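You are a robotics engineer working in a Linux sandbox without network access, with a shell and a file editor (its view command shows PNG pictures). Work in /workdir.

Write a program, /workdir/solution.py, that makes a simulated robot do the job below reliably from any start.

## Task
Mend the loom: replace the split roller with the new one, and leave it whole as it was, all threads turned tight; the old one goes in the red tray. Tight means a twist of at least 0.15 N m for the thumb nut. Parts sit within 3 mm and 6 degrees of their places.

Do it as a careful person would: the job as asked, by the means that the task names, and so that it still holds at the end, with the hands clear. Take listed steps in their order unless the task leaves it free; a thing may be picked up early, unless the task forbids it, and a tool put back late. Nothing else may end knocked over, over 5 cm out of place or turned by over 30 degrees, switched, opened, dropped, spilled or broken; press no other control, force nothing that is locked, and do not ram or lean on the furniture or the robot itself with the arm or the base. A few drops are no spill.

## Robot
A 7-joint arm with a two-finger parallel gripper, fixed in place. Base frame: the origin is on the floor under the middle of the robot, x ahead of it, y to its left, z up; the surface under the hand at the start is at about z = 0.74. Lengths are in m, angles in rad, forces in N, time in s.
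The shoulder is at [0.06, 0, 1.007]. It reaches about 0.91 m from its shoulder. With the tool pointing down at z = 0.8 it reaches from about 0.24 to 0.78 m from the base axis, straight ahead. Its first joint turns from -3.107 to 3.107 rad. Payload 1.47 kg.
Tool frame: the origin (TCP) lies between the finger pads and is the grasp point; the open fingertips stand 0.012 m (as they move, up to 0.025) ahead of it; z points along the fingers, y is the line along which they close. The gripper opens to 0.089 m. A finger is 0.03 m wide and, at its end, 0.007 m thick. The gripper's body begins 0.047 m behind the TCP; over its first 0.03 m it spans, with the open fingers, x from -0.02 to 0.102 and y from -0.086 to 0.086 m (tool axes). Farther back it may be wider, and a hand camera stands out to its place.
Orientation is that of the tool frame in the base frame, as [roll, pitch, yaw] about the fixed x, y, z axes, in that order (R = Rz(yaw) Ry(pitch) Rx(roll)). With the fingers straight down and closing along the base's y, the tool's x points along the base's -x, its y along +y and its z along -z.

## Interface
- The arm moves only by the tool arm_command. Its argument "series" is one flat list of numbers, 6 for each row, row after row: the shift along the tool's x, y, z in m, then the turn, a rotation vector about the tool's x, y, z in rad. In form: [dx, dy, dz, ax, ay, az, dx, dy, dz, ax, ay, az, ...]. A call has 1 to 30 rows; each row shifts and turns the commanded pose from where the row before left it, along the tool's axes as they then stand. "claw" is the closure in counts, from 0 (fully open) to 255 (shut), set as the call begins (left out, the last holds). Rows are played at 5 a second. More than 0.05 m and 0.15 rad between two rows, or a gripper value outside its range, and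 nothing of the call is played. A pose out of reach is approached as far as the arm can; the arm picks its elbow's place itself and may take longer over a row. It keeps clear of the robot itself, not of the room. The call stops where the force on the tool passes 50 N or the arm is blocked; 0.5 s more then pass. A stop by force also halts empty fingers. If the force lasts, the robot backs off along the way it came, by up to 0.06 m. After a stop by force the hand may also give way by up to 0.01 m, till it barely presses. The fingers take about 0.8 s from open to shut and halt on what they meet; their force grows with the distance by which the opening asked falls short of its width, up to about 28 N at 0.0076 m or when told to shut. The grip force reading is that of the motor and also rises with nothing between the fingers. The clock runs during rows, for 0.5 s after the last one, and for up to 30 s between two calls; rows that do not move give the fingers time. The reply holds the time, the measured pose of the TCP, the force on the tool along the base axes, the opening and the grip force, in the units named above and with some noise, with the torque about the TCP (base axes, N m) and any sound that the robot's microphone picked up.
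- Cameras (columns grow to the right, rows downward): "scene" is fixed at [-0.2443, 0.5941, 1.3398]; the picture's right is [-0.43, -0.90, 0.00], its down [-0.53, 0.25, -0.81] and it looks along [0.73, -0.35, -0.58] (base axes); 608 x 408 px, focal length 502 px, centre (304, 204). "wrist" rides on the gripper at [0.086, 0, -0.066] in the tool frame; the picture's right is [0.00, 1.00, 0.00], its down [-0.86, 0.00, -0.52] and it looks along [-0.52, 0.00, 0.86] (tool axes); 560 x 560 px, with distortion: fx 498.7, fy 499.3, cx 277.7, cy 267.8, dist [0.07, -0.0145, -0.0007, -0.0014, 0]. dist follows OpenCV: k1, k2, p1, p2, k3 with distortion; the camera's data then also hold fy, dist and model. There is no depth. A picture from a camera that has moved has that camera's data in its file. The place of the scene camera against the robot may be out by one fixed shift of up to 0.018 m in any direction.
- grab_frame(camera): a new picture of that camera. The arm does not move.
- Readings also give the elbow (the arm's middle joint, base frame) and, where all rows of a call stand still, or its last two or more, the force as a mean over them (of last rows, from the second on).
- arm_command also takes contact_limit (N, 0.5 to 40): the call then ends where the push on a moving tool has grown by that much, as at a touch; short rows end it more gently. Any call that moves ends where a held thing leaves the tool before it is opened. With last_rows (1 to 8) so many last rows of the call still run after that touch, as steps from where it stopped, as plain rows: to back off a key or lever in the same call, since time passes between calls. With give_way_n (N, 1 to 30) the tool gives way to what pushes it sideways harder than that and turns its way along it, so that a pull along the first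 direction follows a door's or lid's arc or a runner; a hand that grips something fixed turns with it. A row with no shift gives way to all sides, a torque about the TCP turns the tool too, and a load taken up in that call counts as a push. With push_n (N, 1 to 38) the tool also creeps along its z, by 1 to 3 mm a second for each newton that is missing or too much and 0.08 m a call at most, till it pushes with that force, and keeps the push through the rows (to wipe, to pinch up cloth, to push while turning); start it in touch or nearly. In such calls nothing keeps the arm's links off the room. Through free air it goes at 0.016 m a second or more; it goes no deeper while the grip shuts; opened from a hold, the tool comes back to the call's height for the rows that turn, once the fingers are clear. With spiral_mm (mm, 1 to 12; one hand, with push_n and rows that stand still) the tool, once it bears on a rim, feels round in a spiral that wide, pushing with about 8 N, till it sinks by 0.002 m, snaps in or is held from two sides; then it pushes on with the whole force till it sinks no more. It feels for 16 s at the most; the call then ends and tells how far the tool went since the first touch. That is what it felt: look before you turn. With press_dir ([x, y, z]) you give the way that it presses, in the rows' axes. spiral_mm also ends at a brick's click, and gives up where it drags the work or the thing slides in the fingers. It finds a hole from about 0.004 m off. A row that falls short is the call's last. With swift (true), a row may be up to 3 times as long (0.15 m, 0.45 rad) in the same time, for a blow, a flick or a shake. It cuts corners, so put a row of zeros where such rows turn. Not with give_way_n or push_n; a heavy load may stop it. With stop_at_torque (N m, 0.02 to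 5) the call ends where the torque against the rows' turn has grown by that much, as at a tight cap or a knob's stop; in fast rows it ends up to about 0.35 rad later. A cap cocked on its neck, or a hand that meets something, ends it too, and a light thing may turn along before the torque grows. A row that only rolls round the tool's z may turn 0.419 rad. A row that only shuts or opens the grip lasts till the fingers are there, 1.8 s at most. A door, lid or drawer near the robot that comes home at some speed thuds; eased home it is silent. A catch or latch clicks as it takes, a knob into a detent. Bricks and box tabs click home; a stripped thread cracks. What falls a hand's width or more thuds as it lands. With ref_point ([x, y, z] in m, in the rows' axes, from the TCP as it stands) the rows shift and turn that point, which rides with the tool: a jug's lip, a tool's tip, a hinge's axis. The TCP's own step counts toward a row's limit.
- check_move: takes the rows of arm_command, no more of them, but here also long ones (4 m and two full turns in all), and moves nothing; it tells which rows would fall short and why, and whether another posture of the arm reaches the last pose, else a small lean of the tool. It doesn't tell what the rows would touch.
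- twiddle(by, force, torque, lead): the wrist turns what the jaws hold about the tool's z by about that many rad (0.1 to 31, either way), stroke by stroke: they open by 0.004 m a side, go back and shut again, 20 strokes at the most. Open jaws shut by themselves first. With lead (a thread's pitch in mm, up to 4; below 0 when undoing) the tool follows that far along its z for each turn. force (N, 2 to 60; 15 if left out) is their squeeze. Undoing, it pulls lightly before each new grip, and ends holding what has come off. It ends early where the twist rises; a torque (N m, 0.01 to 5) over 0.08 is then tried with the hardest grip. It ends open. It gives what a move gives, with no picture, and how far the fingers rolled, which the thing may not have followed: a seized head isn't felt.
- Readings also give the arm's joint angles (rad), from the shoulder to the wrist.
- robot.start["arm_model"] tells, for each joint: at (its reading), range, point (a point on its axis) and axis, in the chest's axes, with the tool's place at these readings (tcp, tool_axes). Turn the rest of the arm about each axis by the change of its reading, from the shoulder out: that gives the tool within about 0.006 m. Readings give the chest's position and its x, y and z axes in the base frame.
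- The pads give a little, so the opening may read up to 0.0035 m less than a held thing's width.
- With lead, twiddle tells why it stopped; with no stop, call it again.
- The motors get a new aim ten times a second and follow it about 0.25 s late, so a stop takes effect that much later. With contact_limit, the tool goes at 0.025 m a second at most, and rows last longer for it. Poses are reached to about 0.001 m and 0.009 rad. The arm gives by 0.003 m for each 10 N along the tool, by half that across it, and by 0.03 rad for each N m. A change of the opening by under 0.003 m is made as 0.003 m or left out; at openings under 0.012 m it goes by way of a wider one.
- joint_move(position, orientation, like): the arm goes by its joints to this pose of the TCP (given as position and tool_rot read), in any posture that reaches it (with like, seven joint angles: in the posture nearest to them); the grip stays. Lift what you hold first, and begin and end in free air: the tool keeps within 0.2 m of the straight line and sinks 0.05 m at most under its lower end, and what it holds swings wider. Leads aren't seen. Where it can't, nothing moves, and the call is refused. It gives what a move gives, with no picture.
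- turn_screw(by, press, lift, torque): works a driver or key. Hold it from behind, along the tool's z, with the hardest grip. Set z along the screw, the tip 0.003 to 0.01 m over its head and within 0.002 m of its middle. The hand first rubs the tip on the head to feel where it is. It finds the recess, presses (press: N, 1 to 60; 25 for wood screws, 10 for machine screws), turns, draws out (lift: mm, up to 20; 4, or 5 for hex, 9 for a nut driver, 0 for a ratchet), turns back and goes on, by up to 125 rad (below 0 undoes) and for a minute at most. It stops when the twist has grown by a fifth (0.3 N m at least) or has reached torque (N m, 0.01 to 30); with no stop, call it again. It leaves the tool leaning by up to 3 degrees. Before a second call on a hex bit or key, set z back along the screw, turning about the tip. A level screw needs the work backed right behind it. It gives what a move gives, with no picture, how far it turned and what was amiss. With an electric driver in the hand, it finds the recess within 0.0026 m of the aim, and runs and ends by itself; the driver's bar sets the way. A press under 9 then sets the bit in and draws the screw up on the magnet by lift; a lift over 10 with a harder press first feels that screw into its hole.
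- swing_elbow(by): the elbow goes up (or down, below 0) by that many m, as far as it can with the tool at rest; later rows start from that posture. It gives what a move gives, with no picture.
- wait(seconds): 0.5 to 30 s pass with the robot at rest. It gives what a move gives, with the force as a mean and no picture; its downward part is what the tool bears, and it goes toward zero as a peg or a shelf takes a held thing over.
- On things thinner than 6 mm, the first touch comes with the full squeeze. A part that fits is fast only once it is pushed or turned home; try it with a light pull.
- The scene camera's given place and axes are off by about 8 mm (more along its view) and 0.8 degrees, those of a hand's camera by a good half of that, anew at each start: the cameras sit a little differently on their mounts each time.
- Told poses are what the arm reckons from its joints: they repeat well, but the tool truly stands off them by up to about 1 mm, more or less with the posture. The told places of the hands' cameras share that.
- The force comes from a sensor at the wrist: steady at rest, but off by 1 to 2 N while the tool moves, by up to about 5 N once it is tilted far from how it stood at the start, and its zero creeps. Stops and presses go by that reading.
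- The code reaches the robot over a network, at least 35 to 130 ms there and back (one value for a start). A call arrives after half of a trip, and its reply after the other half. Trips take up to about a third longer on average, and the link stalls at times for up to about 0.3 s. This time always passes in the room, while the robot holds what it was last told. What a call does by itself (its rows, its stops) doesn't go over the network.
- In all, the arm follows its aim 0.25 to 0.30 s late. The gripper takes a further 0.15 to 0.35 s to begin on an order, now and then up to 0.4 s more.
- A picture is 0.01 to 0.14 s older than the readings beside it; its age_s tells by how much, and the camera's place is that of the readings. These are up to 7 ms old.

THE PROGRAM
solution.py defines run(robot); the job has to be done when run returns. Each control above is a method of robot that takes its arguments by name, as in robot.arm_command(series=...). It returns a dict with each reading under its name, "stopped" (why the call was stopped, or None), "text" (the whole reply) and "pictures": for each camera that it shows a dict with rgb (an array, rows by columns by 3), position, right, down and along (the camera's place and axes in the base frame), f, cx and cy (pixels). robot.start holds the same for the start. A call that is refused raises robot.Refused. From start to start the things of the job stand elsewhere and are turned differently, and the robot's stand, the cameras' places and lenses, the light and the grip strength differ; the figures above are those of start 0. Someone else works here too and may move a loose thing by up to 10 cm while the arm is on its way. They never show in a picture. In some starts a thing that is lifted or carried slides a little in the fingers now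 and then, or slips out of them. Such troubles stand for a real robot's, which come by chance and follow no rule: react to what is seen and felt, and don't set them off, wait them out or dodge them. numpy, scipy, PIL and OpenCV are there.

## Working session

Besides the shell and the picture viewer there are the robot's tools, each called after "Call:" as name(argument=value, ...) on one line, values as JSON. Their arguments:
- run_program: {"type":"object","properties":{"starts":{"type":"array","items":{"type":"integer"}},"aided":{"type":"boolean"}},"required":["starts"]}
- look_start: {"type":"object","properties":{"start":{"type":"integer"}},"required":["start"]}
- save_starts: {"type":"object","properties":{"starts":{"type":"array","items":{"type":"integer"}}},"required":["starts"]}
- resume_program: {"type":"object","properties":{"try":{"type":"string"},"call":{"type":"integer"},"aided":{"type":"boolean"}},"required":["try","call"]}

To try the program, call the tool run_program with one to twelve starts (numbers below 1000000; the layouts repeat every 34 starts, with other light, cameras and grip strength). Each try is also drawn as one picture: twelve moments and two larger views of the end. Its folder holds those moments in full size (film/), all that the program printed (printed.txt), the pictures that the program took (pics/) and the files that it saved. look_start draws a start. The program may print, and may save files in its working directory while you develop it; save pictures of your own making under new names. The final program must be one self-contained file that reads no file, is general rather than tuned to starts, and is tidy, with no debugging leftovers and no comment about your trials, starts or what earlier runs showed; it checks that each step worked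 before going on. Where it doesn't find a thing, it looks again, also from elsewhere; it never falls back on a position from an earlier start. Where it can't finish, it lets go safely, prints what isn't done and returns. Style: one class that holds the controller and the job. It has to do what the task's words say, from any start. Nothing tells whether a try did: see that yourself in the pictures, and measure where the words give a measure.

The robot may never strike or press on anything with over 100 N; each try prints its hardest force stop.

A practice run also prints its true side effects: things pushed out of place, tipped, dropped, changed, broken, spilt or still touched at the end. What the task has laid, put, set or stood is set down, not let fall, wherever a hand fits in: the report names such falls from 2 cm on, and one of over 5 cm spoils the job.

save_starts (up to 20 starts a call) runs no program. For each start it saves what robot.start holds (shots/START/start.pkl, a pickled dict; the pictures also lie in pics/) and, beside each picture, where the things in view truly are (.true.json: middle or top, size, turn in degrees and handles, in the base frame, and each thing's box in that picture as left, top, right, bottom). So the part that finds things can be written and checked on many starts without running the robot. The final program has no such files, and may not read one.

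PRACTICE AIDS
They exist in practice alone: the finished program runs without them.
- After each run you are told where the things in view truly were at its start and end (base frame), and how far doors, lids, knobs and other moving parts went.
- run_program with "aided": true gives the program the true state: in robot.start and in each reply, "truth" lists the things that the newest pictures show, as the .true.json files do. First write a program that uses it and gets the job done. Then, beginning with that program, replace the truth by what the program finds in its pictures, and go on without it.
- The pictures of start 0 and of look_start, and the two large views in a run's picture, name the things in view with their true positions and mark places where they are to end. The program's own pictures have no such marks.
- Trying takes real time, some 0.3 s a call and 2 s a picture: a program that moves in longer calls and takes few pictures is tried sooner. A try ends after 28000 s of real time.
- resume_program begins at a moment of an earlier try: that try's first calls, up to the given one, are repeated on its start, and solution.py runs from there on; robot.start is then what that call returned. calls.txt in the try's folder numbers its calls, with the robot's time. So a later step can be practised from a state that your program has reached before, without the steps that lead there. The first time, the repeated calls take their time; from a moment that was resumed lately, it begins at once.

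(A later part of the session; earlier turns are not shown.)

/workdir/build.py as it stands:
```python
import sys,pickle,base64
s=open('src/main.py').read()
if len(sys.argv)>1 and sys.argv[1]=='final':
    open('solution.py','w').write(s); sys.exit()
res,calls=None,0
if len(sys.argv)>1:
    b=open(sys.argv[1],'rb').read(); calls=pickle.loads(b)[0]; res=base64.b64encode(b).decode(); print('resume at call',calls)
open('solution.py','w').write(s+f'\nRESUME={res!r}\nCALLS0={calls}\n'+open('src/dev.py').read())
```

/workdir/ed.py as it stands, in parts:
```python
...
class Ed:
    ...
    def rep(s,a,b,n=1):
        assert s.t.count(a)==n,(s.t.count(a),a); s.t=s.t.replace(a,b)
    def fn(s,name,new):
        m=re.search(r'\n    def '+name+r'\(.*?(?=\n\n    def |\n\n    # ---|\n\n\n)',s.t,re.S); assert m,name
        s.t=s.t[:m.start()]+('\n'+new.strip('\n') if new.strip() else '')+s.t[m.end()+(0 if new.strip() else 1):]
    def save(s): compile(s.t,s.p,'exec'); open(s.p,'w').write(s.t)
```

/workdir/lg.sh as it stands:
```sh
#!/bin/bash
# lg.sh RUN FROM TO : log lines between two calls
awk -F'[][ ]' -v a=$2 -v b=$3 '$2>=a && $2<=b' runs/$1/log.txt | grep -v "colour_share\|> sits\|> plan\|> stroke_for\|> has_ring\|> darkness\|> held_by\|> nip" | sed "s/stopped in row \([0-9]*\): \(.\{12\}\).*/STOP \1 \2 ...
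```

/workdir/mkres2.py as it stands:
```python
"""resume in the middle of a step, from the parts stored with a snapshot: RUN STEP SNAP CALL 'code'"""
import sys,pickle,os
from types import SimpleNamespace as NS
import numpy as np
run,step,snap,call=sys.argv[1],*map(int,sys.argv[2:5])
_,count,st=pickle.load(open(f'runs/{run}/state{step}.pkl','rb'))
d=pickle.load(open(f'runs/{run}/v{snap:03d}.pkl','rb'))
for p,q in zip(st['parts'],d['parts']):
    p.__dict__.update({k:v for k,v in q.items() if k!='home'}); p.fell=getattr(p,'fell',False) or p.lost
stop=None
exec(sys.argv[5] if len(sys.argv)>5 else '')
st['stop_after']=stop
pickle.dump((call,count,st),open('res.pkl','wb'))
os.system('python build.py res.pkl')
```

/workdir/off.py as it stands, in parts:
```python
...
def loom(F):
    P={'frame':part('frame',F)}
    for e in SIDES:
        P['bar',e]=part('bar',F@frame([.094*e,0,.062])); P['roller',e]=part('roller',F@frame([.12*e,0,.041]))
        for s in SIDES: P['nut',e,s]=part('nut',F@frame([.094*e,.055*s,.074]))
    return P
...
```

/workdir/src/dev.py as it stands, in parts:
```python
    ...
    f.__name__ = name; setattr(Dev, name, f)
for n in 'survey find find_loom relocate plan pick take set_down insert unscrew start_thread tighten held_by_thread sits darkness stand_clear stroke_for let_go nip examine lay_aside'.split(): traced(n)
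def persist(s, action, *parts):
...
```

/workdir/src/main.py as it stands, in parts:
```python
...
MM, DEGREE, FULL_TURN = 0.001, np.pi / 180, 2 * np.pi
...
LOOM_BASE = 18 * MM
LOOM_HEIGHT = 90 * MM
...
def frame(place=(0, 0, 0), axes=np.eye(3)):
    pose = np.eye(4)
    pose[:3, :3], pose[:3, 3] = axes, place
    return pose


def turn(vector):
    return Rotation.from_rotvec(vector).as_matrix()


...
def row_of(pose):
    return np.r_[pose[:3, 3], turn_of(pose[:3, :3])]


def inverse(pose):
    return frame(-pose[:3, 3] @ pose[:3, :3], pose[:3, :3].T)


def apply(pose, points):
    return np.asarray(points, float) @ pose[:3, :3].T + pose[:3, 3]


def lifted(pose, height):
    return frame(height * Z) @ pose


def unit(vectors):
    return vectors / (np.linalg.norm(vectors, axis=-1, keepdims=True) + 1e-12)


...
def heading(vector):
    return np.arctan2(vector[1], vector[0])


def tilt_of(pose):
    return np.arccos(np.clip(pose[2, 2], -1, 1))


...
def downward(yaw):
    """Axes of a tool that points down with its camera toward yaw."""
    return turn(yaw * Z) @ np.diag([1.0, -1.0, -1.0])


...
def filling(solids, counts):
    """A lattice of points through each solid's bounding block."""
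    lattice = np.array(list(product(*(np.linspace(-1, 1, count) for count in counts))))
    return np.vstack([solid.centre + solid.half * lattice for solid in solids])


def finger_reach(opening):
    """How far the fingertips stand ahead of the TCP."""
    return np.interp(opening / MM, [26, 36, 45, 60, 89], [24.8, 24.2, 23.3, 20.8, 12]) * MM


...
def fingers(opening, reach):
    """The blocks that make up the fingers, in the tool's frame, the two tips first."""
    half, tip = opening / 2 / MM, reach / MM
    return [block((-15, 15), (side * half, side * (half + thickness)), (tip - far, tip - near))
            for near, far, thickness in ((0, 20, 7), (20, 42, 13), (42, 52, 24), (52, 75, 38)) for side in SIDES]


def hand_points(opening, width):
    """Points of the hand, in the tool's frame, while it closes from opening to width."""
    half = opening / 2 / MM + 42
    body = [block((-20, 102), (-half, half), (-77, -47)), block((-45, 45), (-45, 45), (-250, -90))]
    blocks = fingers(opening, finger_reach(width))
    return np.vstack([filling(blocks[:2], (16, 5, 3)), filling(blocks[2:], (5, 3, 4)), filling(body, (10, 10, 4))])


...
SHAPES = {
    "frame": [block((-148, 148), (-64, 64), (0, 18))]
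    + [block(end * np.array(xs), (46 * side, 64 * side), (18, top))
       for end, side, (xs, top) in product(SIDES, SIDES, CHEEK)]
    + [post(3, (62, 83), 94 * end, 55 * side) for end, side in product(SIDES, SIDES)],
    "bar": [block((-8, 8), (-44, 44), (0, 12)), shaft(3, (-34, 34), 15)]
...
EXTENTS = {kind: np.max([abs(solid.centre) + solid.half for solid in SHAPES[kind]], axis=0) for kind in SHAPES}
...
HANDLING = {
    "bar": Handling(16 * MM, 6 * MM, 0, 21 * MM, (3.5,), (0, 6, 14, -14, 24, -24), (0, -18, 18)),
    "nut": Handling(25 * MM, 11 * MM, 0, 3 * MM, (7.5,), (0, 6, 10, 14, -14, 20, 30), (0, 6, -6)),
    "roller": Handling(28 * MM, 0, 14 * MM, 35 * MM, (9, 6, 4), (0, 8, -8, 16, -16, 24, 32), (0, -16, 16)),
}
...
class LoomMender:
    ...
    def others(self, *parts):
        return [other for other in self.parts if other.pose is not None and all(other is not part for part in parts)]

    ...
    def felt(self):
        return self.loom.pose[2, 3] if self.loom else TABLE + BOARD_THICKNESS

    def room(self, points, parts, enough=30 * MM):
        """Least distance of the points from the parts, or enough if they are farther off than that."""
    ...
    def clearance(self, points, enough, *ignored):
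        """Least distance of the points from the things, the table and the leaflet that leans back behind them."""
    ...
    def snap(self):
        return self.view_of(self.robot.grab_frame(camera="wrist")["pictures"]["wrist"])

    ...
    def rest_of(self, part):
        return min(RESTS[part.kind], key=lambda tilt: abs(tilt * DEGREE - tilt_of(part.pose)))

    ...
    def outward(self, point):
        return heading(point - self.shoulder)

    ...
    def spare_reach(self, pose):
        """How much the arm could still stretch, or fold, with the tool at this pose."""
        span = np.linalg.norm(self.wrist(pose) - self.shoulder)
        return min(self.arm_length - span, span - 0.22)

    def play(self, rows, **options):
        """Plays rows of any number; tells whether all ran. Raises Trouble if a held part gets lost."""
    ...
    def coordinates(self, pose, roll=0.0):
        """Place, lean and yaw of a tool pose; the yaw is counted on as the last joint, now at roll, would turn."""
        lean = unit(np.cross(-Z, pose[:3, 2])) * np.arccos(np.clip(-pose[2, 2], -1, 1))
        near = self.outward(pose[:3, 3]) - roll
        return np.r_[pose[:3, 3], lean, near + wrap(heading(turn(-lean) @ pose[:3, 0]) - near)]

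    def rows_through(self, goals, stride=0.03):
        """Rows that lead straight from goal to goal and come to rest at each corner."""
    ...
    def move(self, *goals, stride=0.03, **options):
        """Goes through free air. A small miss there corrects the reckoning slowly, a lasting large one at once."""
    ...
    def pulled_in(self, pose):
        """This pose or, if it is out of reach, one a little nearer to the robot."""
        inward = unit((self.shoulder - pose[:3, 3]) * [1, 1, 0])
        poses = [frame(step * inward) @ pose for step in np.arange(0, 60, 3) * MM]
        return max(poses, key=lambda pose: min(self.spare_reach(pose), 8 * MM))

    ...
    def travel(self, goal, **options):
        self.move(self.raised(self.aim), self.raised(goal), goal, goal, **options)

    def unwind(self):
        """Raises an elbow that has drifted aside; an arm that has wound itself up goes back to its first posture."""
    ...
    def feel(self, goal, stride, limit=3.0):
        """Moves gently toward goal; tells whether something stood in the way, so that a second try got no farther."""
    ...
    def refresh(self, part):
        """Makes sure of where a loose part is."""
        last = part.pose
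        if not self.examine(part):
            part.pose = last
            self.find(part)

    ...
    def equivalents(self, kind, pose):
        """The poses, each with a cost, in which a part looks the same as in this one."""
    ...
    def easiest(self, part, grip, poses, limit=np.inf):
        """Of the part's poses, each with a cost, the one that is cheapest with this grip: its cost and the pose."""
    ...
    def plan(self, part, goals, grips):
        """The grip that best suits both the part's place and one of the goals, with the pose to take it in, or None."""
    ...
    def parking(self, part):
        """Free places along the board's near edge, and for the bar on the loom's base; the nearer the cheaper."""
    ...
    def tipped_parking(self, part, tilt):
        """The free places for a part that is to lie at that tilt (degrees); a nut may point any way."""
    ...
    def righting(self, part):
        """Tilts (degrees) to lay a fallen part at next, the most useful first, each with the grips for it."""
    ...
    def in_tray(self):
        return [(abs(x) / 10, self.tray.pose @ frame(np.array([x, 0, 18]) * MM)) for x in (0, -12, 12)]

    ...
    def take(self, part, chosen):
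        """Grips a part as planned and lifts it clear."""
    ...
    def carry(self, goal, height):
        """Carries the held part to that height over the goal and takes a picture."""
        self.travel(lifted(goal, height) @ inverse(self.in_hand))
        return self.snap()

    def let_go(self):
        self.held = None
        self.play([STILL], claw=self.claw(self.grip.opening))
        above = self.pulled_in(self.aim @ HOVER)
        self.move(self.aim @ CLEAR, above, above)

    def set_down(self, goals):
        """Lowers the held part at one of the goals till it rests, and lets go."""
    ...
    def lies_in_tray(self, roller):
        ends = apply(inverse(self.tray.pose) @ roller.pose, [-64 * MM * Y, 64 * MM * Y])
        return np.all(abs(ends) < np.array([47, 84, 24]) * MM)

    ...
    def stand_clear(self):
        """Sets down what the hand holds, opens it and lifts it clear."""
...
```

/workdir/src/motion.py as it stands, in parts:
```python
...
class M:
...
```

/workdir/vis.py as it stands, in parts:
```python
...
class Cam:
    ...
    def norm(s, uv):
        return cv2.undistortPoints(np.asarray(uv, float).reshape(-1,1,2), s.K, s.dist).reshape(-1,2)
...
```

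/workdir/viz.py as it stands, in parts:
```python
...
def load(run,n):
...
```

View /workdir/o.png

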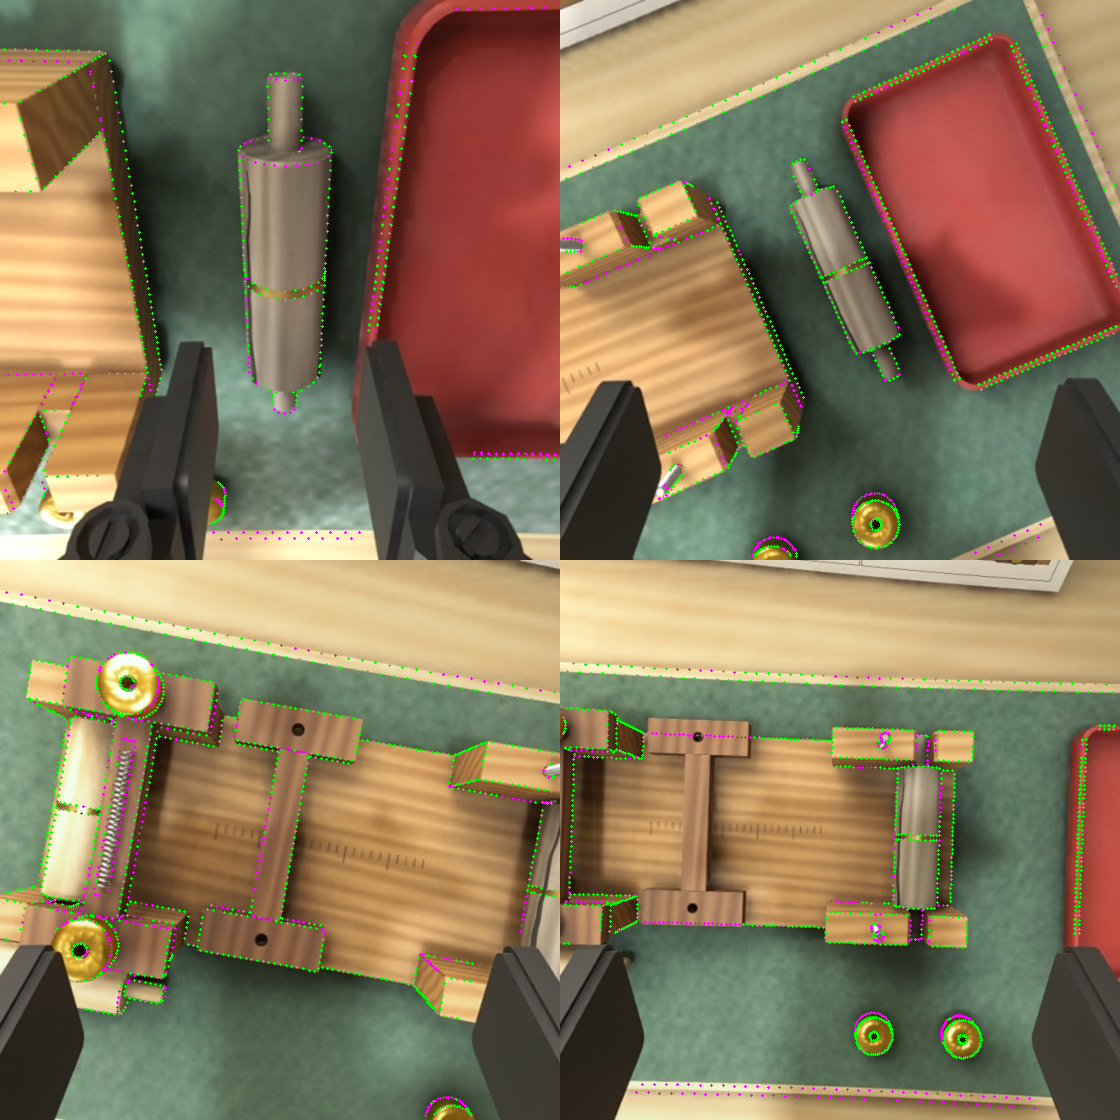

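```bash
cd /workdir && ./lg.sh 035_start133 272 405 170 | grep "plan\|'cl'\|255" | cut -c1-130; ./lg.sh 035_start135 276 283 170 | grep "plan\|'cl'\|255"; grep -n "276 \|277 " runs/035_start133/calls.txt
```

```text
[272 603s] plan 1.5 [ 0. 0. 18.7 0. 0. 0. ] 0.036000000000000004 spin 0.0 cpu 0.7
[276 613s] . 9 {'cl': 3.0} [659.2 236.8 790.9] F [-0.4, -0.2, 0.3] T -0.01 w 0.0356 q7 -0.382 ['STOP 9 the force on
[277 614s] . 2 {'cl': 3.0} [659.6 237. 790.8] F [-0.1, -0.2, 0.1] T 0.02 w 0.0356 q7 -0.379 ['STOP 2 the force on
[292 655s] plan 1.5 [ 0. 0. 18.7 0. 0. 0. ] 0.036000000000000004 spin 0.0 cpu 1.2
[296 669s] . 9 {'cl': 3.0} [659.4 236. 790.5] F [-0.5, -0.2, 0.2] T 0.01 w 0.0364 q7 2.573 ['STOP 9 the force on
[297 670s] . 2 {'cl': 3.0} [659.8 236.1 790.5] F [-0.4, -0.4, 0.5] T 0.01 w 0.0364 q7 2.573 ['STOP 2 the force on
[312 714s] plan 2.5 [ 0. 16. 18.7 0. 0. 0. ] 0.036000000000000004 spin 0.0 cpu 1.4
[316 725s] . 9 {'cl': 3.0} [670.1 247.8 790.7] F [-0.4, -0.4, 0.2] T 0.0 w 0.0364 q7 -0.304 ['STOP 9 the force on
[317 726s] . 2 {'cl': 3.0} [670.5 247.9 790.7] F [-0.5, -0.4, 0.1] T -0.01 w 0.0364 q7 -0.304 ['STOP 2 the force on
[332 770s] plan 2.5 [ 0. -16. 18.7 0. 0. 0. ] 0.036000000000000004 spin 0.0 cpu 1.1
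[336 780s] . 9 {'cl': 3.0} [647.9 225.4 790.8] F [-0.4, -0.3, 0.2] T 0.01 w 0.0356 q7 -0.278 ['STOP 9 the force on
[337 781s] . 2 {'cl': 3.0} [648.1 225.5 790.8] F [-0.8, -0.5, 0.1] T 0.01 w 0.0356 q7 -0.276 ['STOP 2 the force on
[352 822s] plan 2.5 [ 0. -16. 18.7 0. 0. 0. ] 0.036000000000000004 spin 0.0 cpu 1.9
[356 836s] . 9 {'cl': 3.0} [670.5 247.8 790.7] F [-0.3, -0.5, 0.2] T 0.01 w 0.036 q7 2.674 ['STOP 9 the force on
[357 837s] . 2 {'cl': 3.0} [670.6 247.7 790.8] F [-0.7, -0.8, 0.4] T -0.01 w 0.036 q7 2.672 ['STOP 2 the force on
[372 882s] plan 2.5 [ 0. 16. 18.7 0. 0. 0. ] 0.036000000000000004 spin 0.0 cpu 2.2
[376 897s] . 9 {'cl': 3.0} [647.5 225.1 790.6] F [-0.3, -0.4, 0.1] T 0.01 w 0.0356 q7 2.683 ['STOP 9 the force on
[377 898s] . 2 {'cl': 3.0} [647.8 225.2 790.6] F [-0.9, -0.5, 0.2] T 0.0 w 0.0356 q7 2.683 ['STOP 2 the force on
[392 943s] plan 2.17 [ 0. 0. 20.7 0. 0. 0. ] 0.036000000000000004 spin 12.0 cpu 2.4
[396 954s] . 9 {'cl': 3.0} [655.6 240.4 787.5] F [-0.4, -0.3, -0.1] T 0.02 w 0.036 q7 0.009 
[397 955s] . 1 {'claw': 255} [655.7 240.3 787.5] F [-0.38, -0.36, -0.05] T 0.03 w 0.0279 q7 0.009 
[398 957s] . 3 {'cl': 5} [655.8 240. 794.9] F [-0.9, -0.7, -0.6] T 0.04 w 0.0279 q7 0.002 
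[401 963s] . 8 {'cl': 3.0} [714.6 179.3 796.9] F [-0.5, -0.5, -0.5] T 0.01 w 0.0279 q7 -0.34 
[402 965s] . 15 {'cl': 3.0} [714.7 179.6 792.6] F [-0.8, -0.4, 0.3] T 0.01 w 0.0279 q7 -0.34 ['STOP 6 the force on
[403 966s] . 11 {'cl': 3.0} [715.5 179.5 792.2] F [-0.5, -1.0, 0.4] T 0.0 w 0.0279 q7 -0.34 ['STOP 4 the force on
[404 968s] . 11 {'cl': 3.0} [715.7 180. 792.4] F [-0.5, -0.5, 0.5] T 0.01 w 0.0279 q7 -0.34 ['STOP 4 the force on
[276 552s] plan 1.67 [ 0. 0. 20.7 0. 0. 0. ] 0.044 spin -20.0 cpu 6.0
[276 552s] plan 1.67 [ 0. 0. 20.7 0. 0. 0. ] 0.044 spin -20.0 cpu 6.4
[280 572s] . 9 {'cl': 3.0} [637.9 183.5 812.4] F [-0.1, 0.9, 1.5] T 0.02 w 0.0441 q7 -0.637 ['STOP 3 the force on
276:276 612.9 s arm_command
277:277 614.1 s arm_command
```

```bash
cd /workdir && cat > t15.py <<'E'
import sys,time,glob
from viz import *
run,n=sys.argv[1],int(sys.argv[2])
m,v=load(run,n)
st=pickle.load(open(sorted(glob.glob(f'runs/{run}/state*.pkl'))[-1],'rb'))[2]
for k in ('shoulder','arm_length','hand_length','hand_offset'): setattr(m,k,st[k])
m.failed=[]; m.held=None
part=[p for p in m.parts if p.kind=='bar' and p.seat is None][0]
if part.pose is None:
    part.pose=[p for p in load(run,n+1)[0].parts if p.kind=='bar' and p.seat is None][0].pose
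print(M.row_of(M.inverse(m.loom.pose)@part.pose)*1000, np.degrees(M.tilt_of(part.pose)))
for tilt,grips in m.righting(part):
    places=m.tipped_parking(part,tilt); print('tilt',tilt,len(places),len(grips))
    for g in grips[:14]:
        pts=M.hand_points(g.opening,.016); out=[]
        for c,p in m.equivalents('bar',part.pose):
            tool=p@g.pose
            out+=[round(m.spare_reach(tool)*1000),round(m.spare_reach(M.lifted(tool,.033))*1000),round(m.clearance(M.apply(tool,pts),.02,part)*1000,1),round(abs(m.coordinates(tool)[6]-m.outward(tool[:3,3])),2),'|']
        print(round(g.cost,1),*out,round(m.easiest(part,g,places)[0],1))
E
python t15.py 035_start132 42
```

```text
[  -22.31     4.78    36.19 -3137.86    -6.04   -44.3 ] 178.370600538198
tilt 90 0 2
6.3 -153 -154 -4.7 2.97 | 197 192 -4.5 0.16 | inf
5.4 -121 -124 -4.7 2.97 | 213 210 -1.6 0.16 | inf
tilt 180 0 36
0.0 64 61 7.1 2.97 | 64 61 7.5 0.17 | inf
0.5 64 61 8.1 2.97 | 64 61 8.1 0.17 | inf
1.1 46 43 6.5 2.98 | 82 78 7.5 0.17 | inf
1.6 46 43 7.0 2.98 | 82 78 8.1 0.17 | inf
1.1 82 78 7.2 2.97 | 46 43 6.5 0.16 | inf
1.6 82 78 8.1 2.97 | 46 43 7.0 0.16 | inf
0.8 35 32 8.1 2.97 | 92 89 8.0 0.17 | inf
1.2 35 32 8.2 2.97 | 92 89 8.1 0.17 | inf
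1.9 18 14 1.7 2.98 | 109 106 7.9 0.17 | inf
2.4 18 14 3.0 2.98 | 109 106 8.1 0.17 | inf
1.9 53 49 8.0 2.97 | 74 71 8.1 0.16 | inf
2.4 53 49 8.2 2.97 | 74 71 8.2 0.16 | inf
1.8 -4 -8 6.9 2.97 | 128 125 8.0 0.17 | inf
2.2 -4 -8 8.2 2.97 | 128 125 8.1 0.17 | inf
```

```bash
cd /workdir && cat >> t15.py <<'E'
for p in m.parts:
    if p.pose is not None: print(p.name, M.row_of(M.inverse(m.board.pose)@p.pose)*1000)
points=M.filling(M.SHAPES['bar'],(5,5,2))
for x in np.arange(-0.26,0.27,0.04):
    pose=m.board.pose@M.frame((x,-.1,0),M.turn(np.pi/2*M.Z)); print(round(x,2),[(q.name[:5],round(m.room(M.apply(pose,points),[q])*1000)) for q in m.others(part,m.board) if m.room(M.apply(pose,points),[q])<.029])
E
python t15.py 035_start132 42 | tail -26
```

```text
board [0. 0. 0. 0. 0. 0.]
loom [-19.16  36.42   0.09   0.     0.     3.83]
roller [-139.16   35.96   41.09    0.      0.      3.83]
split roller [100.84  36.88  41.09   0.     0.     3.83]
spring bar [-113.16   36.06   62.09    0.      0.      3.83]
spring bar [  -41.49    41.12    36.29 -3137.79   -12.05   -44.29]
thumb nut [-112.95  -18.94   74.09    0.      0.      3.83]
thumb nut [-113.37   91.06   74.09    0.      0.      3.83]
thumb nut [   80.2    -99.6     -0.       0.       0.   -1570.79]
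thumb nut [ 140.39  -98.93   -0.      0.      0.   -523.59]
tray [ 260.65   31.05    0.02    0.      0.   3140.75]
new roller [-153.1   -58.12   14.23   -0.15    0.2  1573.62]
-0.26 [('new r', -3)]
-0.22 [('new r', -4)]
-0.18 [('new r', -4)]
-0.14 [('new r', -4)]
-0.1 [('new r', -4)]
-0.06 [('new r', -4)]
-0.02 [('thumb', 22), ('new r', 6)]
0.02 [('thumb', -4)]
0.06 [('thumb', -3), ('thumb', 2)]
0.1 [('thumb', -3), ('thumb', -3)]
0.14 [('thumb', -4), ('thumb', -3), ('tray', 15)]
0.18 [('thumb', 21), ('thumb', -3), ('tray', 14)]
0.22 [('thumb', 1), ('tray', 14)]
0.26 [('tray', 14)]
```

View /workdir/start0/pics/000_scene.png

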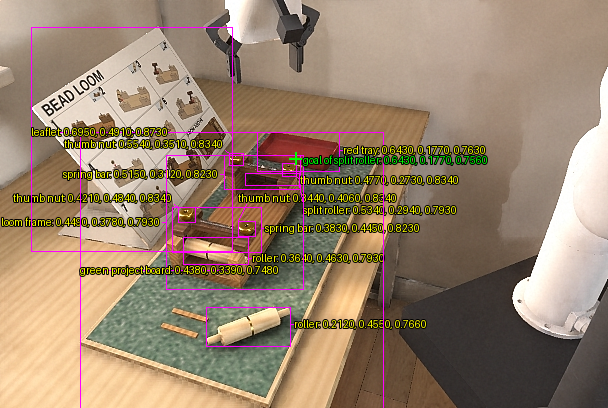

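```bash
cd /workdir && python viz.py 035_start132 1 2 3
```

```text
(no output)
```

```bash
cd /workdir && cat ed.py && cat > e36.py <<'E'
from ed import Ed
e=Ed()
# no re-laying of parts that have fallen into place
e.rep(", lost=False, fell=False)", ", lost=False)")
e.rep("""                part.lost = part.fell = True
""","""                part.lost = True
""")
e.rep("self.held, part.seat, part.fell = part, None, False","self.held, part.seat = part, None")
e.rep('''        """Lays a roller in the tray; one that has fallen in is laid anew if the fingers fit round it."""
        self.refresh(self.tray)
        if not self.lies_in_tray(roller) or (roller.fell and self.plan(roller, self.in_tray(), self.grips("roller"))):
''','''        """Lays a roller in the tray, unless it is there."""
        self.refresh(self.tray)
        if not self.lies_in_tray(roller):
''')
e.rep("if part.seat is None or part.fell:","if part.seat is None:")
# finger ledge, and the sweep of the closing fingers
e.rep("((0, 20, 7), (20, 42, 13),","((0, 7, 7), (7, 42, 13),")
e.rep('''    blocks = fingers(opening, finger_reach(width))
    return np.vstack([filling(blocks[:2], (16, 5, 3)), filling(blocks[2:], (5, 3, 4)), filling(body, (10, 10, 4))])
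''','''    opened, closed = (fingers(gap, finger_reach(width)) for gap in (opening, width))
    tips = closed[:2] + opened[:4]
    return np.vstack([filling(tips, (11, 5, 3)), filling(opened[2:], (5, 3, 4)), filling(body, (10, 10, 4))])
''')
e.rep('''"""The blocks that make up the fingers, in the tool's frame, the two tips first."""''','''"""The blocks that make up the fingers, in the tool's frame, in pairs from the tips back."""''')
e.rep('''- HANDLING[part.kind].width < 3 * MM:''','''- HANDLING[part.kind].width < 2 * MM:''')
# low carry
e.fn('raised','''    def hand_and_load(self):
        """Points of the hand and of what it holds, in the tool's frame."""
        points = hand_points(self.reading["grip_width"], 0)
        if self.held:
            points = np.vstack([points, apply(self.in_hand, filling(SHAPES[self.held.kind], (3, 9, 3)))])
        return points

    def raised(self, pose):
        """The nearest pose in reach above this one at which the hand and its load pass over all things."""
        tops = [part.pose[2, 3] + abs(part.pose[2, :3]) @ EXTENTS[part.kind]
                for part in self.others(self.held) if part.seat is None and not part.lost]
        height = max([self.felt() + LOOM_HEIGHT] + tops) + 15 * MM
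        return self.pulled_in(lifted(pose, max(0, height - apply(pose, self.hand_and_load())[:, 2].min())))

    def early_descent(self, goal):
        """The first pose on the way to the goal from which the rest of the way is clear at the goal's height."""
        back, points, first = (self.aim - goal)[:3, 3] * [1, 1, 0], self.hand_and_load(), goal
        for pose in [frame(share * back) @ goal for share in np.linspace(0, 1, 21)]:
            if min(self.spare_reach(pose), self.clearance(apply(pose, points), 10 * MM, self.held)) < 9 * MM:
                break
            first = pose
        return first
''')
e.fn('travel','''    def travel(self, goal, low=False, **options):
        """Goes to the goal over all things; with low, it comes down as early as it can."""
        descent = self.early_descent(goal) if low else goal
        self.move(self.raised(self.aim), self.raised(descent), descent, goal, goal, **options)
''')
e.fn('carry','''    def carry(self, goal, height, low=False):
        """Carries the held part to that height over the goal and takes a picture."""
        self.travel(lifted(goal, height) @ inverse(self.in_hand), low)
        return self.snap()
''')
e.rep("view = self.carry(goal, 30 * MM)","view = self.carry(goal, 30 * MM, low=part.kind == \"roller\")")
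# parking
e.fn('parking','''    def parking(self, part):
        """Free places along the board's near edge, and for long parts on the loom's base; near and roomy is cheap."""
        points, rest = filling(SHAPES[part.kind], (5, 5, 2)), HANDLING[part.kind].rest
        spots = [(lifted(self.loom.pose, LOOM_BASE + rest), self.loom)] * (part.kind != "nut")
        spots += [(self.board.pose @ frame((x, -0.1, rest), turn(np.pi / 2 * Z)), self.board)
                  for x in np.arange(-0.26, 0.27, 0.02)]
        rooms = [self.room(apply(pose, points), self.others(part, self.board, ground), 25 * MM) for pose, ground in spots]
        return [(np.linalg.norm((pose - part.pose)[:2, 3]) / 0.05 + 10 * (room < 25 * MM), pose)
                for (pose, _), room in zip(spots, rooms) if room > 10 * MM]
''')
e.fn('stand_clear','''    def stand_clear(self):
        """Sets down what the hand holds, in a free place or else right here, opens it and lifts it clear."""
        self.aim = self.tool()
        if self.held:
            with suppress(Trouble):
                self.move(lifted(self.aim, 10 * MM))
                self.unwind()
                self.set_down(self.tipped_parking(self.held, self.rest_of(self.held)))
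        if self.held:
            self.held.lost = True
            self.feel(lifted(self.aim, self.felt() - self.aim[2, 3]), 3 * MM)
            self.let_go()
        elif self.grip and self.aim[2, 3] < self.felt() + LOOM_HEIGHT + 30 * MM:
            self.let_go()
        self.unwind()
        self.move(self.raised(self.aim))
''')
e.save()
E
cp src/main.py src/main_v6.py; python e36.py && awk 'length>120{print FILENAME": "FNR}' src/main.py; python t15.py 035_start132 42 | head -20
```

```text
import re
class Ed:
    def __init__(s,p='src/main.py'): s.p=p; s.t=open(p).read()
    def rep(s,a,b,n=1):
        assert s.t.count(a)==n,(s.t.count(a),a); s.t=s.t.replace(a,b)
    def fn(s,name,new):
        m=re.search(r'\n    def '+name+r'\(.*?(?=\n\n    def |\n\n    # ---|\n\n\n)',s.t,re.S); assert m,name
        s.t=s.t[:m.start()]+('\n'+new.strip('\n') if new.strip() else '')+s.t[m.end()+(0 if new.strip() else 1):]
    def save(s): compile(s.t,s.p,'exec'); open(s.p,'w').write(s.t)
src/main.py: 1026
[  -22.31     4.78    36.19 -3137.86    -6.04   -44.3 ] 178.370600538198
tilt 90 4 2
6.3 -153 -154 -4.7 2.97 | 197 192 -4.5 0.16 | 17.1
5.4 -121 -124 -4.7 2.97 | 213 210 -1.6 0.16 | 17.0
tilt 180 2 36
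0.0 64 61 7.1 2.97 | 64 61 7.5 0.17 | 0.5
0.5 64 61 8.1 2.97 | 64 61 8.1 0.17 | 0.5
1.1 46 43 6.5 2.98 | 82 78 7.5 0.17 | 0.5
1.6 46 43 7.0 2.98 | 82 78 8.1 0.17 | 0.5
1.1 82 78 7.2 2.97 | 46 43 6.5 0.16 | 0.5
1.6 82 78 8.1 2.97 | 46 43 7.0 0.16 | 0.5
0.8 35 32 8.1 2.97 | 92 89 8.0 0.17 | 0.5
1.2 35 32 8.2 2.97 | 92 89 8.1 0.17 | 0.5
1.9 18 14 1.7 2.98 | 109 106 7.9 0.17 | 0.5
2.4 18 14 3.0 2.98 | 109 106 8.1 0.17 | 0.5
1.9 53 49 8.0 2.97 | 74 71 8.1 0.16 | 0.5
2.4 53 49 8.2 2.97 | 74 71 8.2 0.16 | 0.5
1.8 -4 -8 6.9 2.97 | 128 125 8.0 0.17 | 0.5
2.2 -4 -8 8.2 2.97 | 128 125 8.1 0.17 | 0.5
board [0. 0. 0. 0. 0. 0.]
```

```bash
cd /workdir && cat > e37.py <<'E'
from ed import Ed
e=Ed()
e.rep("self.raised(descent), descent, goal, goal, **options)","self.raised(descent), descent, goal, **options)")
e.rep('''        rooms = [self.room(apply(pose, points), self.others(part, self.board, ground), 25 * MM) for pose, ground in spots]
''','''        rooms = [self.room(apply(pose, points), self.others(part, self.board, ground)) for pose, ground in spots]
''')
e.save()
E
python e37.py; cat > t16.py <<'E'
import sys,time,glob
from viz import *
for run,n in (('035_start136',63),('035_start133',62),('035_start126',57),('035_start135',59)):
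    m,v=load(run,n+1)
    st=pickle.load(open(sorted(glob.glob(f'runs/{run}/state*.pkl'))[-1],'rb'))[2]
    for k in ('shoulder','arm_length','hand_length','hand_offset'): setattr(m,k,st[k])
    m.failed=[]; m.held=None; part=m.old
    t=time.process_time(); ch=m.plan(part,m.in_tray(),m.grips('roller'))
    print(run,M.row_of(M.inverse(m.tray.pose)@part.pose)[:3]*1000,round(time.process_time()-t,1))
    if ch:
        g,p=ch; tool=p@g.pose; print('  ',g.cost,g.opening,'lean',np.degrees(np.arcsin(p[2,0])),m.clearance(M.apply(tool,M.hand_points(g.opening,.028)),.03,part)*1000)
E
python t16.py
```

```text
035_start136 [ 66.09 -15.64  13.49] 7.4
035_start133 [79.69 -1.91 14.26] 4.9
   2.166666666666667 0.036000000000000004 lean 15.999908915199455 2.495445762509389
035_start126 [27.14 -0.02 18.29] 5.7
   1.6666666666666667 0.044 lean -19.99986231000456 -0.3455479391927044
035_start135 [25.19 -0.04 18.11] 6.6
   1.6666666666666667 0.044 lean -19.99999009135398 -0.12125654920822765
```

```bash
cd /workdir && cat > e38.py <<'E'
from ed import Ed
e=Ed()
e.fn('pick','''    def roll_aside(self, roller):
        """Rolls a roller that lies too close to something toward free ground, under the tips of the shut fingers."""
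        across, points = unit(np.cross(roller.pose[:3, 1], Z)), apply(roller.pose, filling(SHAPES["roller"], (3, 9, 3)))
        way = max(across, -across, key=lambda way: self.room(points + 13 * MM * way, self.others(roller, self.board)))
        top = roller.pose[:3, 3] + (HANDLING["roller"].rest + finger_reach(0)) * Z
        tool = frame(top, downward(heading(across * np.sign(across @ (top - self.shoulder)))))
        self.travel(lifted(tool, 15 * MM), claw=255)
        if self.feel(lifted(tool, -5 * MM), 1.2 * MM) and self.tool()[2, 3] < top[2] + 5 * MM:
            self.play(self.rows_through([frame(26 * MM * way) @ self.aim], 2 * MM), push_n=3)
        self.aim = self.tool()
        self.move(lifted(self.aim, 15 * MM), stride=5 * MM)

    def pick(self, part, goals, grips=None):
        """Takes up a part with a grip that suits the goals; if there is none, it is first moved to a handier place."""
        grips = grips or self.grips(part.kind)
        chosen = self.plan(part, goals, grips)
        if not chosen:
            handier = self.plan(part, self.parking(part), self.grips(part.kind))
            if not handier and part.kind == "roller" and part.seat is None:
                self.roll_aside(part)
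            self.take(part, handier)
            self.set_down(self.parking(part))
            chosen = self.plan(part, goals, grips)
        self.take(part, chosen)
''')
e.save()
E
python e38.py && awk 'length>120{print FILENAME": "FNR}' src/main.py; sed -i "s/examine lay_aside'/examine lay_aside roll_aside'/" src/dev.py; sed -i 's/; p.fell=getattr(p,.fell.,False) or p.lost//' mkres2.py; python mkres2.py 035_start136 5 63 292 "stop=5; st['tray'].pose=[q for q in pickle.load(open('runs/035_start136/v064.pkl','rb'))['parts'] if q['name']=='tray'][0]['pose']"
```

```text
resume at call 292
```

Call:
resume_program(try="035_start136", call=292, aided=true)

```text
start 136: the program ran to its end; ended at 741 s after 37 calls; force stops 0; side effects: none; picture: runs/037_start136/film.png
truly, at the start (base frame, m): roller middle [0.364, 0.463, 0.793], turned 45.0 degrees; spring bar middle [0.383, 0.445, 0.823], turned -45.0 degrees; roller middle [0.212, 0.455, 0.766], turned -89.0 degrees; spring bar middle [0.515, 0.312, 0.823], turned -45.0 degrees; thumb nut middle [0.344, 0.406, 0.834], turned -45.0 degrees; thumb nut middle [0.421, 0.484, 0.834], turned -45.0 degrees; thumb nut middle [0.477, 0.273, 0.834], turned -45.0 degrees; thumb nut middle [0.554, 0.351, 0.834], turned -45.0 degrees; split roller middle [0.534, 0.294, 0.793], turned 45.0 degrees; scrap tray top [0.643, 0.177, 0.756], turned -45.0 degrees; red tray middle [0.643, 0.177, 0.763], turned -45.0 degrees; green project board middle [0.438, 0.339, 0.748], turned -45.0 degrees; loom frame middle [0.449, 0.378, 0.793], turned -45.0 degrees
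truly, at the end (base frame, m): roller middle [0.364, 0.463, 0.793], turned 45.0 degrees; spring bar middle [0.383, 0.445, 0.823], turned -45.0 degrees; roller middle [0.212, 0.455, 0.766], turned -89.0 degrees; spring bar middle [0.31, 0.326, 0.761], turned 45.0 degrees; thumb nut middle [0.344, 0.406, 0.834], turned -45.0 degrees; thumb nut middle [0.421, 0.484, 0.834], turned -45.0 degrees; thumb nut middle [0.466, 0.17, 0.76], turned 52.0 degrees; split roller middle [0.644, 0.177, 0.77], turned 45.0 degrees; scrap tray top [0.644, 0.177, 0.756], turned -45.0 degrees; red tray middle [0.644, 0.177, 0.763], turned -45.0 degrees; green project board middle [0.438, 0.339, 0.748], turned -45.0 degrees; loom frame middle [0.449, 0.378, 0.793], turned -45.0 degrees; leaflet middle [0.695, 0.491, 0.873], turned -39.0 degrees
Trying again: there is no way to grip the split roller.
The loom is mended.
```

```bash
cd /workdir && ./lg.sh 037_start136 292 330 170 | grep -v "snap\|examine\|fit \[" | head -60
```

```text
[292 0s] STEP 5 scrap split roller
[293 637s] . 3 {'claw': 0} [604.7 165.1 944.7] F [0.05, 0.98, 0.27] T -0.06 w 0.0887 q7 -0.042 
[294 637s] recognise [1] tray ('at', array([643.6, 177. , 751.3]), 'tilt', 0.0, 'err', array([-0.4, -0. , -0.7])) cpu 1.9
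[294 637s] > pick split roller
[294 637s] > roll_aside split roller
[295 659s] . 18 {'claw': 255} [607.5 235. 819.2] F [-0.17, 0.87, 0.34] T 0.0 w 0.0 q7 0.997 
[296 662s] . 17 {'cl': 3.0} [608.1 234.9 803.8] F [-0.5, 0.8, 1.3] T 0.0 w 0.0 q7 0.991 ['STOP 16 the force on
[297 664s] . 5 {'cl': 3.0} [607.9 234.9 803.8] F [-0.3, 0.6, 1.2] T 0.0 w 0.0 q7 0.995 ['STOP 4 the force on
[298 667s] . 13 {'push_n': 3} [587.8 252.5 803.8] F [0.9, 1.3, 2.3] T 0.01 w 0.0 q7 1.038 
[299 668s] . 4 [587.9 252.1 818.6] F [-0.1, 0.6, 0.4] T -0.01 w 0.0 q7 1.044 
[299 668s] > take split roller
[299 668s] ! take there is no way to grip the split roller
[299 668s] ! pick there is no way to grip the split roller
[299 668s] > stand_clear
[300 670s] . 3 [588. 252.7 880.6] F [-0.9, 0.7, -0.4] T -0.02 w 0.0 q7 1.068 
[300 670s] > relocate split roller
[301 673s] . 13 {'claw': 0} [537.2 295.5 920.3] F [-0.06, 0.72, 0.49] T -0.02 w 0.0884 q7 -0.023 
[302 673s] = sits False
[302 673s] > find split roller
[303 675s] . 7 {'claw': 0} [ 570.8 219.6 1013.5] F [0.19, 1.04, 0.59] T -0.07 w 0.0884 q7 0.019 
[304 675s] recognise [3] split roller ('at', array([598.2, 243.4, 766.8]), 'tilt', 0.1, 'err', array([ 0.2, -0.6, 0.8])) cpu 5.6
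[305 685s] . 17 {'claw': 0} [620.9 194.4 934. ] F [-0.46, 0.82, 0.25] T 0.0 w 0.0884 q7 1.389 
[307 690s] . 25 {'claw': 0} [576. 293.7 934.3] F [-0.21, 0.76, 0.35] T 0.0 w 0.0884 q7 -1.401 
[309 695s] . 18 {'claw': 0} [561.8 227. 938.3] F [0.06, 1.09, 0.25] T -0.06 w 0.0884 q7 0.005 
[310 695s] recognise [4, 5, 6] split roller ('at', array([598. , 243.5, 765.4]), 'tilt', 0.1, 'err', array([ 0. , -0.5, -0.6])) cpu 9.8
[311 706s] . 5 {'claw': 0} [605.3 164.9 943.9] F [0.38, 0.87, 0.25] T -0.07 w 0.0884 q7 0.002 
[312 706s] recognise [7] tray ('at', array([643.5, 176.8, 751.3]), 'tilt', 0.0, 'err', array([-0.5, -0.2, -0.7])) cpu 1.9
[312 706s] > pick split roller
[312 706s] plan 2.17 [ 0. 0. 20.7 0. 0. 0. ] 0.036000000000000004 spin 16.0 cpu 5.2
[312 706s] > take split roller
[313 716s] . 13 {'claw': 152} [581.6 258.5 842.3] F [0.08, 0.98, 0.31] T -0.03 w 0.0364 q7 -0.047 
[315 718s] . 2 [588.6 252.1 809.8] F [-0.4, 0.7, 0.7] T -0.01 w 0.0364 q7 -0.038 
[316 720s] . 9 {'cl': 3.0} [595. 247.3 785.8] F [-0.2, 1.2, 0.7] T -0.03 w 0.0364 q7 -0.031 
[317 721s] . 1 {'claw': 255} [594.9 247.4 786.5] F [-0.31, 1.11, 1.09] T -0.02 w 0.0275 q7 -0.031 
[318 723s] . 3 {'cl': 5} [594.4 247.1 793.5] F [-0.3, 0.8, 0.1] T -0.02 w 0.0275 q7 -0.038 
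[318 723s] > set_down
[319 726s] . 16 [643.6 178. 819.7] F [-0.4, 1.2, 0.0] T 0.0 w 0.0275 q7 -0.457 
[320 726s] in hand vs aim [ 0.2 -0.2 -0.2 13.1 0. -1.1] roller err [ 1.1 0.4 -0.2]
[321 729s] . 8 {'cl': 3.0} [644.2 177.5 797.4] F [-0.2, 0.7, 0.1] T 0.0 w 0.0275 q7 -0.45 
[322 731s] . 15 {'cl': 3.0} [645.3 177.7 791.8] F [-0.4, 0.5, 1.3] T 0.0 w 0.0275 q7 -0.45 ['STOP 8 the force on
[323 733s] . 11 {'cl': 3.0} [644.9 177.8 791.6] F [-0.4, 0.7, 1.0] T 0.01 w 0.0275 q7 -0.45 ['STOP 4 the force on
[323 733s] > let_go
[324 734s] . 1 {'claw': 152} [645. 177.9 791.5] F [-0.27, 0.62, 0.78] T 0.0 w 0.0356 q7 -0.445 
[325 736s] . 6 [644.8 178.2 851.2] F [-0.52, 0.87, 0.59] T -0.01 w 0.0356 q7 -0.452 
[327 739s] . 12 {'claw': 0} [605.3 165.2 944. ] F [0.12, 1.24, 0.64] T -0.08 w 0.0887 q7 0.003 
[328 739s] recognise [11] tray ('at', array([643.5, 176.9, 751.4]), 'tilt', 0.0, 'err', array([-0.5, -0.1, -0.6])) cpu 1.9
[329 739s] END
```

```bash
cd /workdir && python mkres2.py 035_start132 4 38 183 "stop=7"
```

```text
resume at call 183
```

Call:
resume_program(try="035_start132", call=183, aided=true)

```text
start 132: the program ran to its end; ended at 2030 s after 1160 calls; force stops 0; side effects: none; picture: runs/038_start132/film.png
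truly, at the start (base frame, m): roller middle [0.364, 0.605, 0.793], turned 45.0 degrees; spring bar middle [0.383, 0.586, 0.823], turned -45.0 degrees; roller middle [0.288, 0.548, 0.766], turned -45.0 degrees; spring bar middle [0.515, 0.453, 0.823], turned -45.0 degrees; thumb nut middle [0.344, 0.547, 0.834], turned -45.0 degrees; thumb nut middle [0.421, 0.625, 0.834], turned -45.0 degrees; thumb nut middle [0.477, 0.414, 0.834], turned -45.0 degrees; thumb nut middle [0.554, 0.492, 0.834], turned -45.0 degrees; split roller middle [0.534, 0.435, 0.793], turned 45.0 degrees; scrap tray top [0.643, 0.318, 0.756], turned -45.0 degrees; red tray middle [0.643, 0.318, 0.763], turned -45.0 degrees; green project board middle [0.438, 0.481, 0.748], turned -45.0 degrees; loom frame middle [0.449, 0.52, 0.793], turned -45.0 degrees
truly, at the end (base frame, m): roller middle [0.364, 0.605, 0.793], turned 45.0 degrees; spring bar middle [0.383, 0.587, 0.823], turned -45.0 degrees; roller middle [0.288, 0.548, 0.766], turned -45.0 degrees; spring bar middle [0.45, 0.522, 0.779], turned 135.0 degrees; thumb nut middle [0.345, 0.548, 0.834], turned -45.0 degrees; thumb nut middle [0.422, 0.626, 0.834], turned -45.0 degrees; thumb nut middle [0.424, 0.354, 0.76], turned -21.0 degrees; thumb nut middle [0.467, 0.312, 0.76], turned 37.0 degrees; split roller middle [0.535, 0.436, 0.793], turned 45.0 degrees; scrap tray top [0.644, 0.318, 0.756], turned -45.0 degrees; loom frame middle [0.45, 0.52, 0.793], turned -45.0 degrees; green project board middle [0.438, 0.481, 0.748], turned -45.0 degrees; leaflet middle [0.664, 0.712, 0.873], turned -48.0 degrees; red tray middle [0.644, 0.318, 0.763], turned -45.0 degrees
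Trying again: the spring bar does not stay upright.
Trying again: the spring bar does not stay upright.
Trying again: the spring bar does not stay upright.
Trying again: the spring bar does not stay upright.
Trying again: the spring bar does not stay upright.
Trying again: the spring bar does not stay upright.
Trying again: the spring bar does not stay upright.
Trying again: the spring bar does not stay upright.
Trying again: the spring bar does not stay upright.
Trying again: the spring bar does not stay upright.
Stopped: the spring bar does not stay upright. Not done: take off the spring bar; lay the split roller in the tray; put in the new roller; put back the spring bar; screw on the far thumb nut; screw on the near thumb nut; tighten the near thumb nut at the other end; tighten the far thumb nut at the other end; check the result.
```

```bash
cd /workdir && cat > e39.py <<'E'
from ed import Ed
e=Ed()
e.rep('''self.loom)] * (part.kind != "nut")
''','''self.loom)] * (part.kind != "nut" and not self.rest_of(part))
''')
e.rep('''"""Free places along the board's near edge, and for long parts on the loom's base; near and roomy is cheap."""''',
'''"""Free places on the board's near edge, or the loom's base for an upright long part; the nearer the cheaper."""''')
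e.save()
E
python e39.py; awk 'length>120{print FILENAME": "FNR": "length}' src/main.py; python t15.py 035_start132 42 | head -6; python mkres2.py 035_start132 4 38 183 "stop=7"
```

```text
src/main.py: 1023: 121
[  -22.31     4.78    36.19 -3137.86    -6.04   -44.3 ] 178.370600538198
tilt 90 2 2
6.3 -153 -154 -4.7 2.97 | 197 192 -4.5 0.16 | 16.7
5.4 -121 -124 -4.7 2.97 | 213 210 -1.6 0.16 | 16.7
tilt 180 1 36
0.0 64 61 7.1 2.97 | 64 61 7.5 0.17 | 16.7
resume at call 183
```

```bash
cd /workdir && sed -i "s/\"\"\"Free places on the board's near edge, or the loom's base for an upright long part; the nearer the cheaper.\"\"\"/\"\"\"Free places on the board's near edge, or the loom's base for an upright long part; near ones cost less.\"\"\"/" src/main.py && awk 'length>120{print FILENAME": "FNR": "length}' src/main.py; python mkres2.py 035_start132 4 38 183 "stop=7"
```

```text
src/main.py: 1023: 121
resume at call 183
```

Call:
resume_program(try="035_start132", call=183, aided=true)

```text
start 132: the program ran to its end; ended at 597 s after 105 calls; force stops 0; side effects: none; picture: runs/039_start132/film.png
truly, at the start (base frame, m): roller middle [0.364, 0.605, 0.793], turned 45.0 degrees; spring bar middle [0.383, 0.586, 0.823], turned -45.0 degrees; roller middle [0.288, 0.548, 0.766], turned -45.0 degrees; spring bar middle [0.515, 0.453, 0.823], turned -45.0 degrees; thumb nut middle [0.344, 0.547, 0.834], turned -45.0 degrees; thumb nut middle [0.421, 0.625, 0.834], turned -45.0 degrees; thumb nut middle [0.477, 0.414, 0.834], turned -45.0 degrees; thumb nut middle [0.554, 0.492, 0.834], turned -45.0 degrees; split roller middle [0.534, 0.435, 0.793], turned 45.0 degrees; scrap tray top [0.643, 0.318, 0.756], turned -45.0 degrees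; red tray middle [0.643, 0.318, 0.763], turned -45.0 degrees; green project board middle [0.438, 0.481, 0.748], turned -45.0 degrees; loom frame middle [0.449, 0.52, 0.793], turned -45.0 degrees
truly, at the end (base frame, m): roller middle [0.364, 0.605, 0.793], turned 45.0 degrees; spring bar middle [0.383, 0.586, 0.823], turned -45.0 degrees; roller middle [0.535, 0.437, 0.793], turned -135.0 degrees; spring bar middle [0.517, 0.455, 0.823], turned -45.0 degrees; thumb nut middle [0.344, 0.547, 0.834], turned -45.0 degrees; thumb nut middle [0.422, 0.625, 0.834], turned -45.0 degrees; thumb nut middle [0.424, 0.354, 0.76], turned -21.0 degrees; thumb nut middle [0.467, 0.312, 0.76], turned 37.0 degrees; split roller middle [0.643, 0.32, 0.77], turned 45.0 degrees; loom frame middle [0.45, 0.52, 0.793], turned -45.0 degrees; green project board middle [0.438, 0.481, 0.748], turned -45.0 degrees; red tray middle [0.644, 0.318, 0.763], turned -45.0 degrees; leaflet middle [0.664, 0.712, 0.873], turned -48.0 degrees
The loom is mended.
```

```bash
cd /workdir && sed -i "s/for an upright long part; near ones cost less\./for an upright long part; near is cheap./" src/main.py && awk 'length>120{print FILENAME": "FNR": "length}' src/main.py; cp src/main.py src/main_v7.py; python build.py
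```

```text
src/main.py: 1023: 121
```

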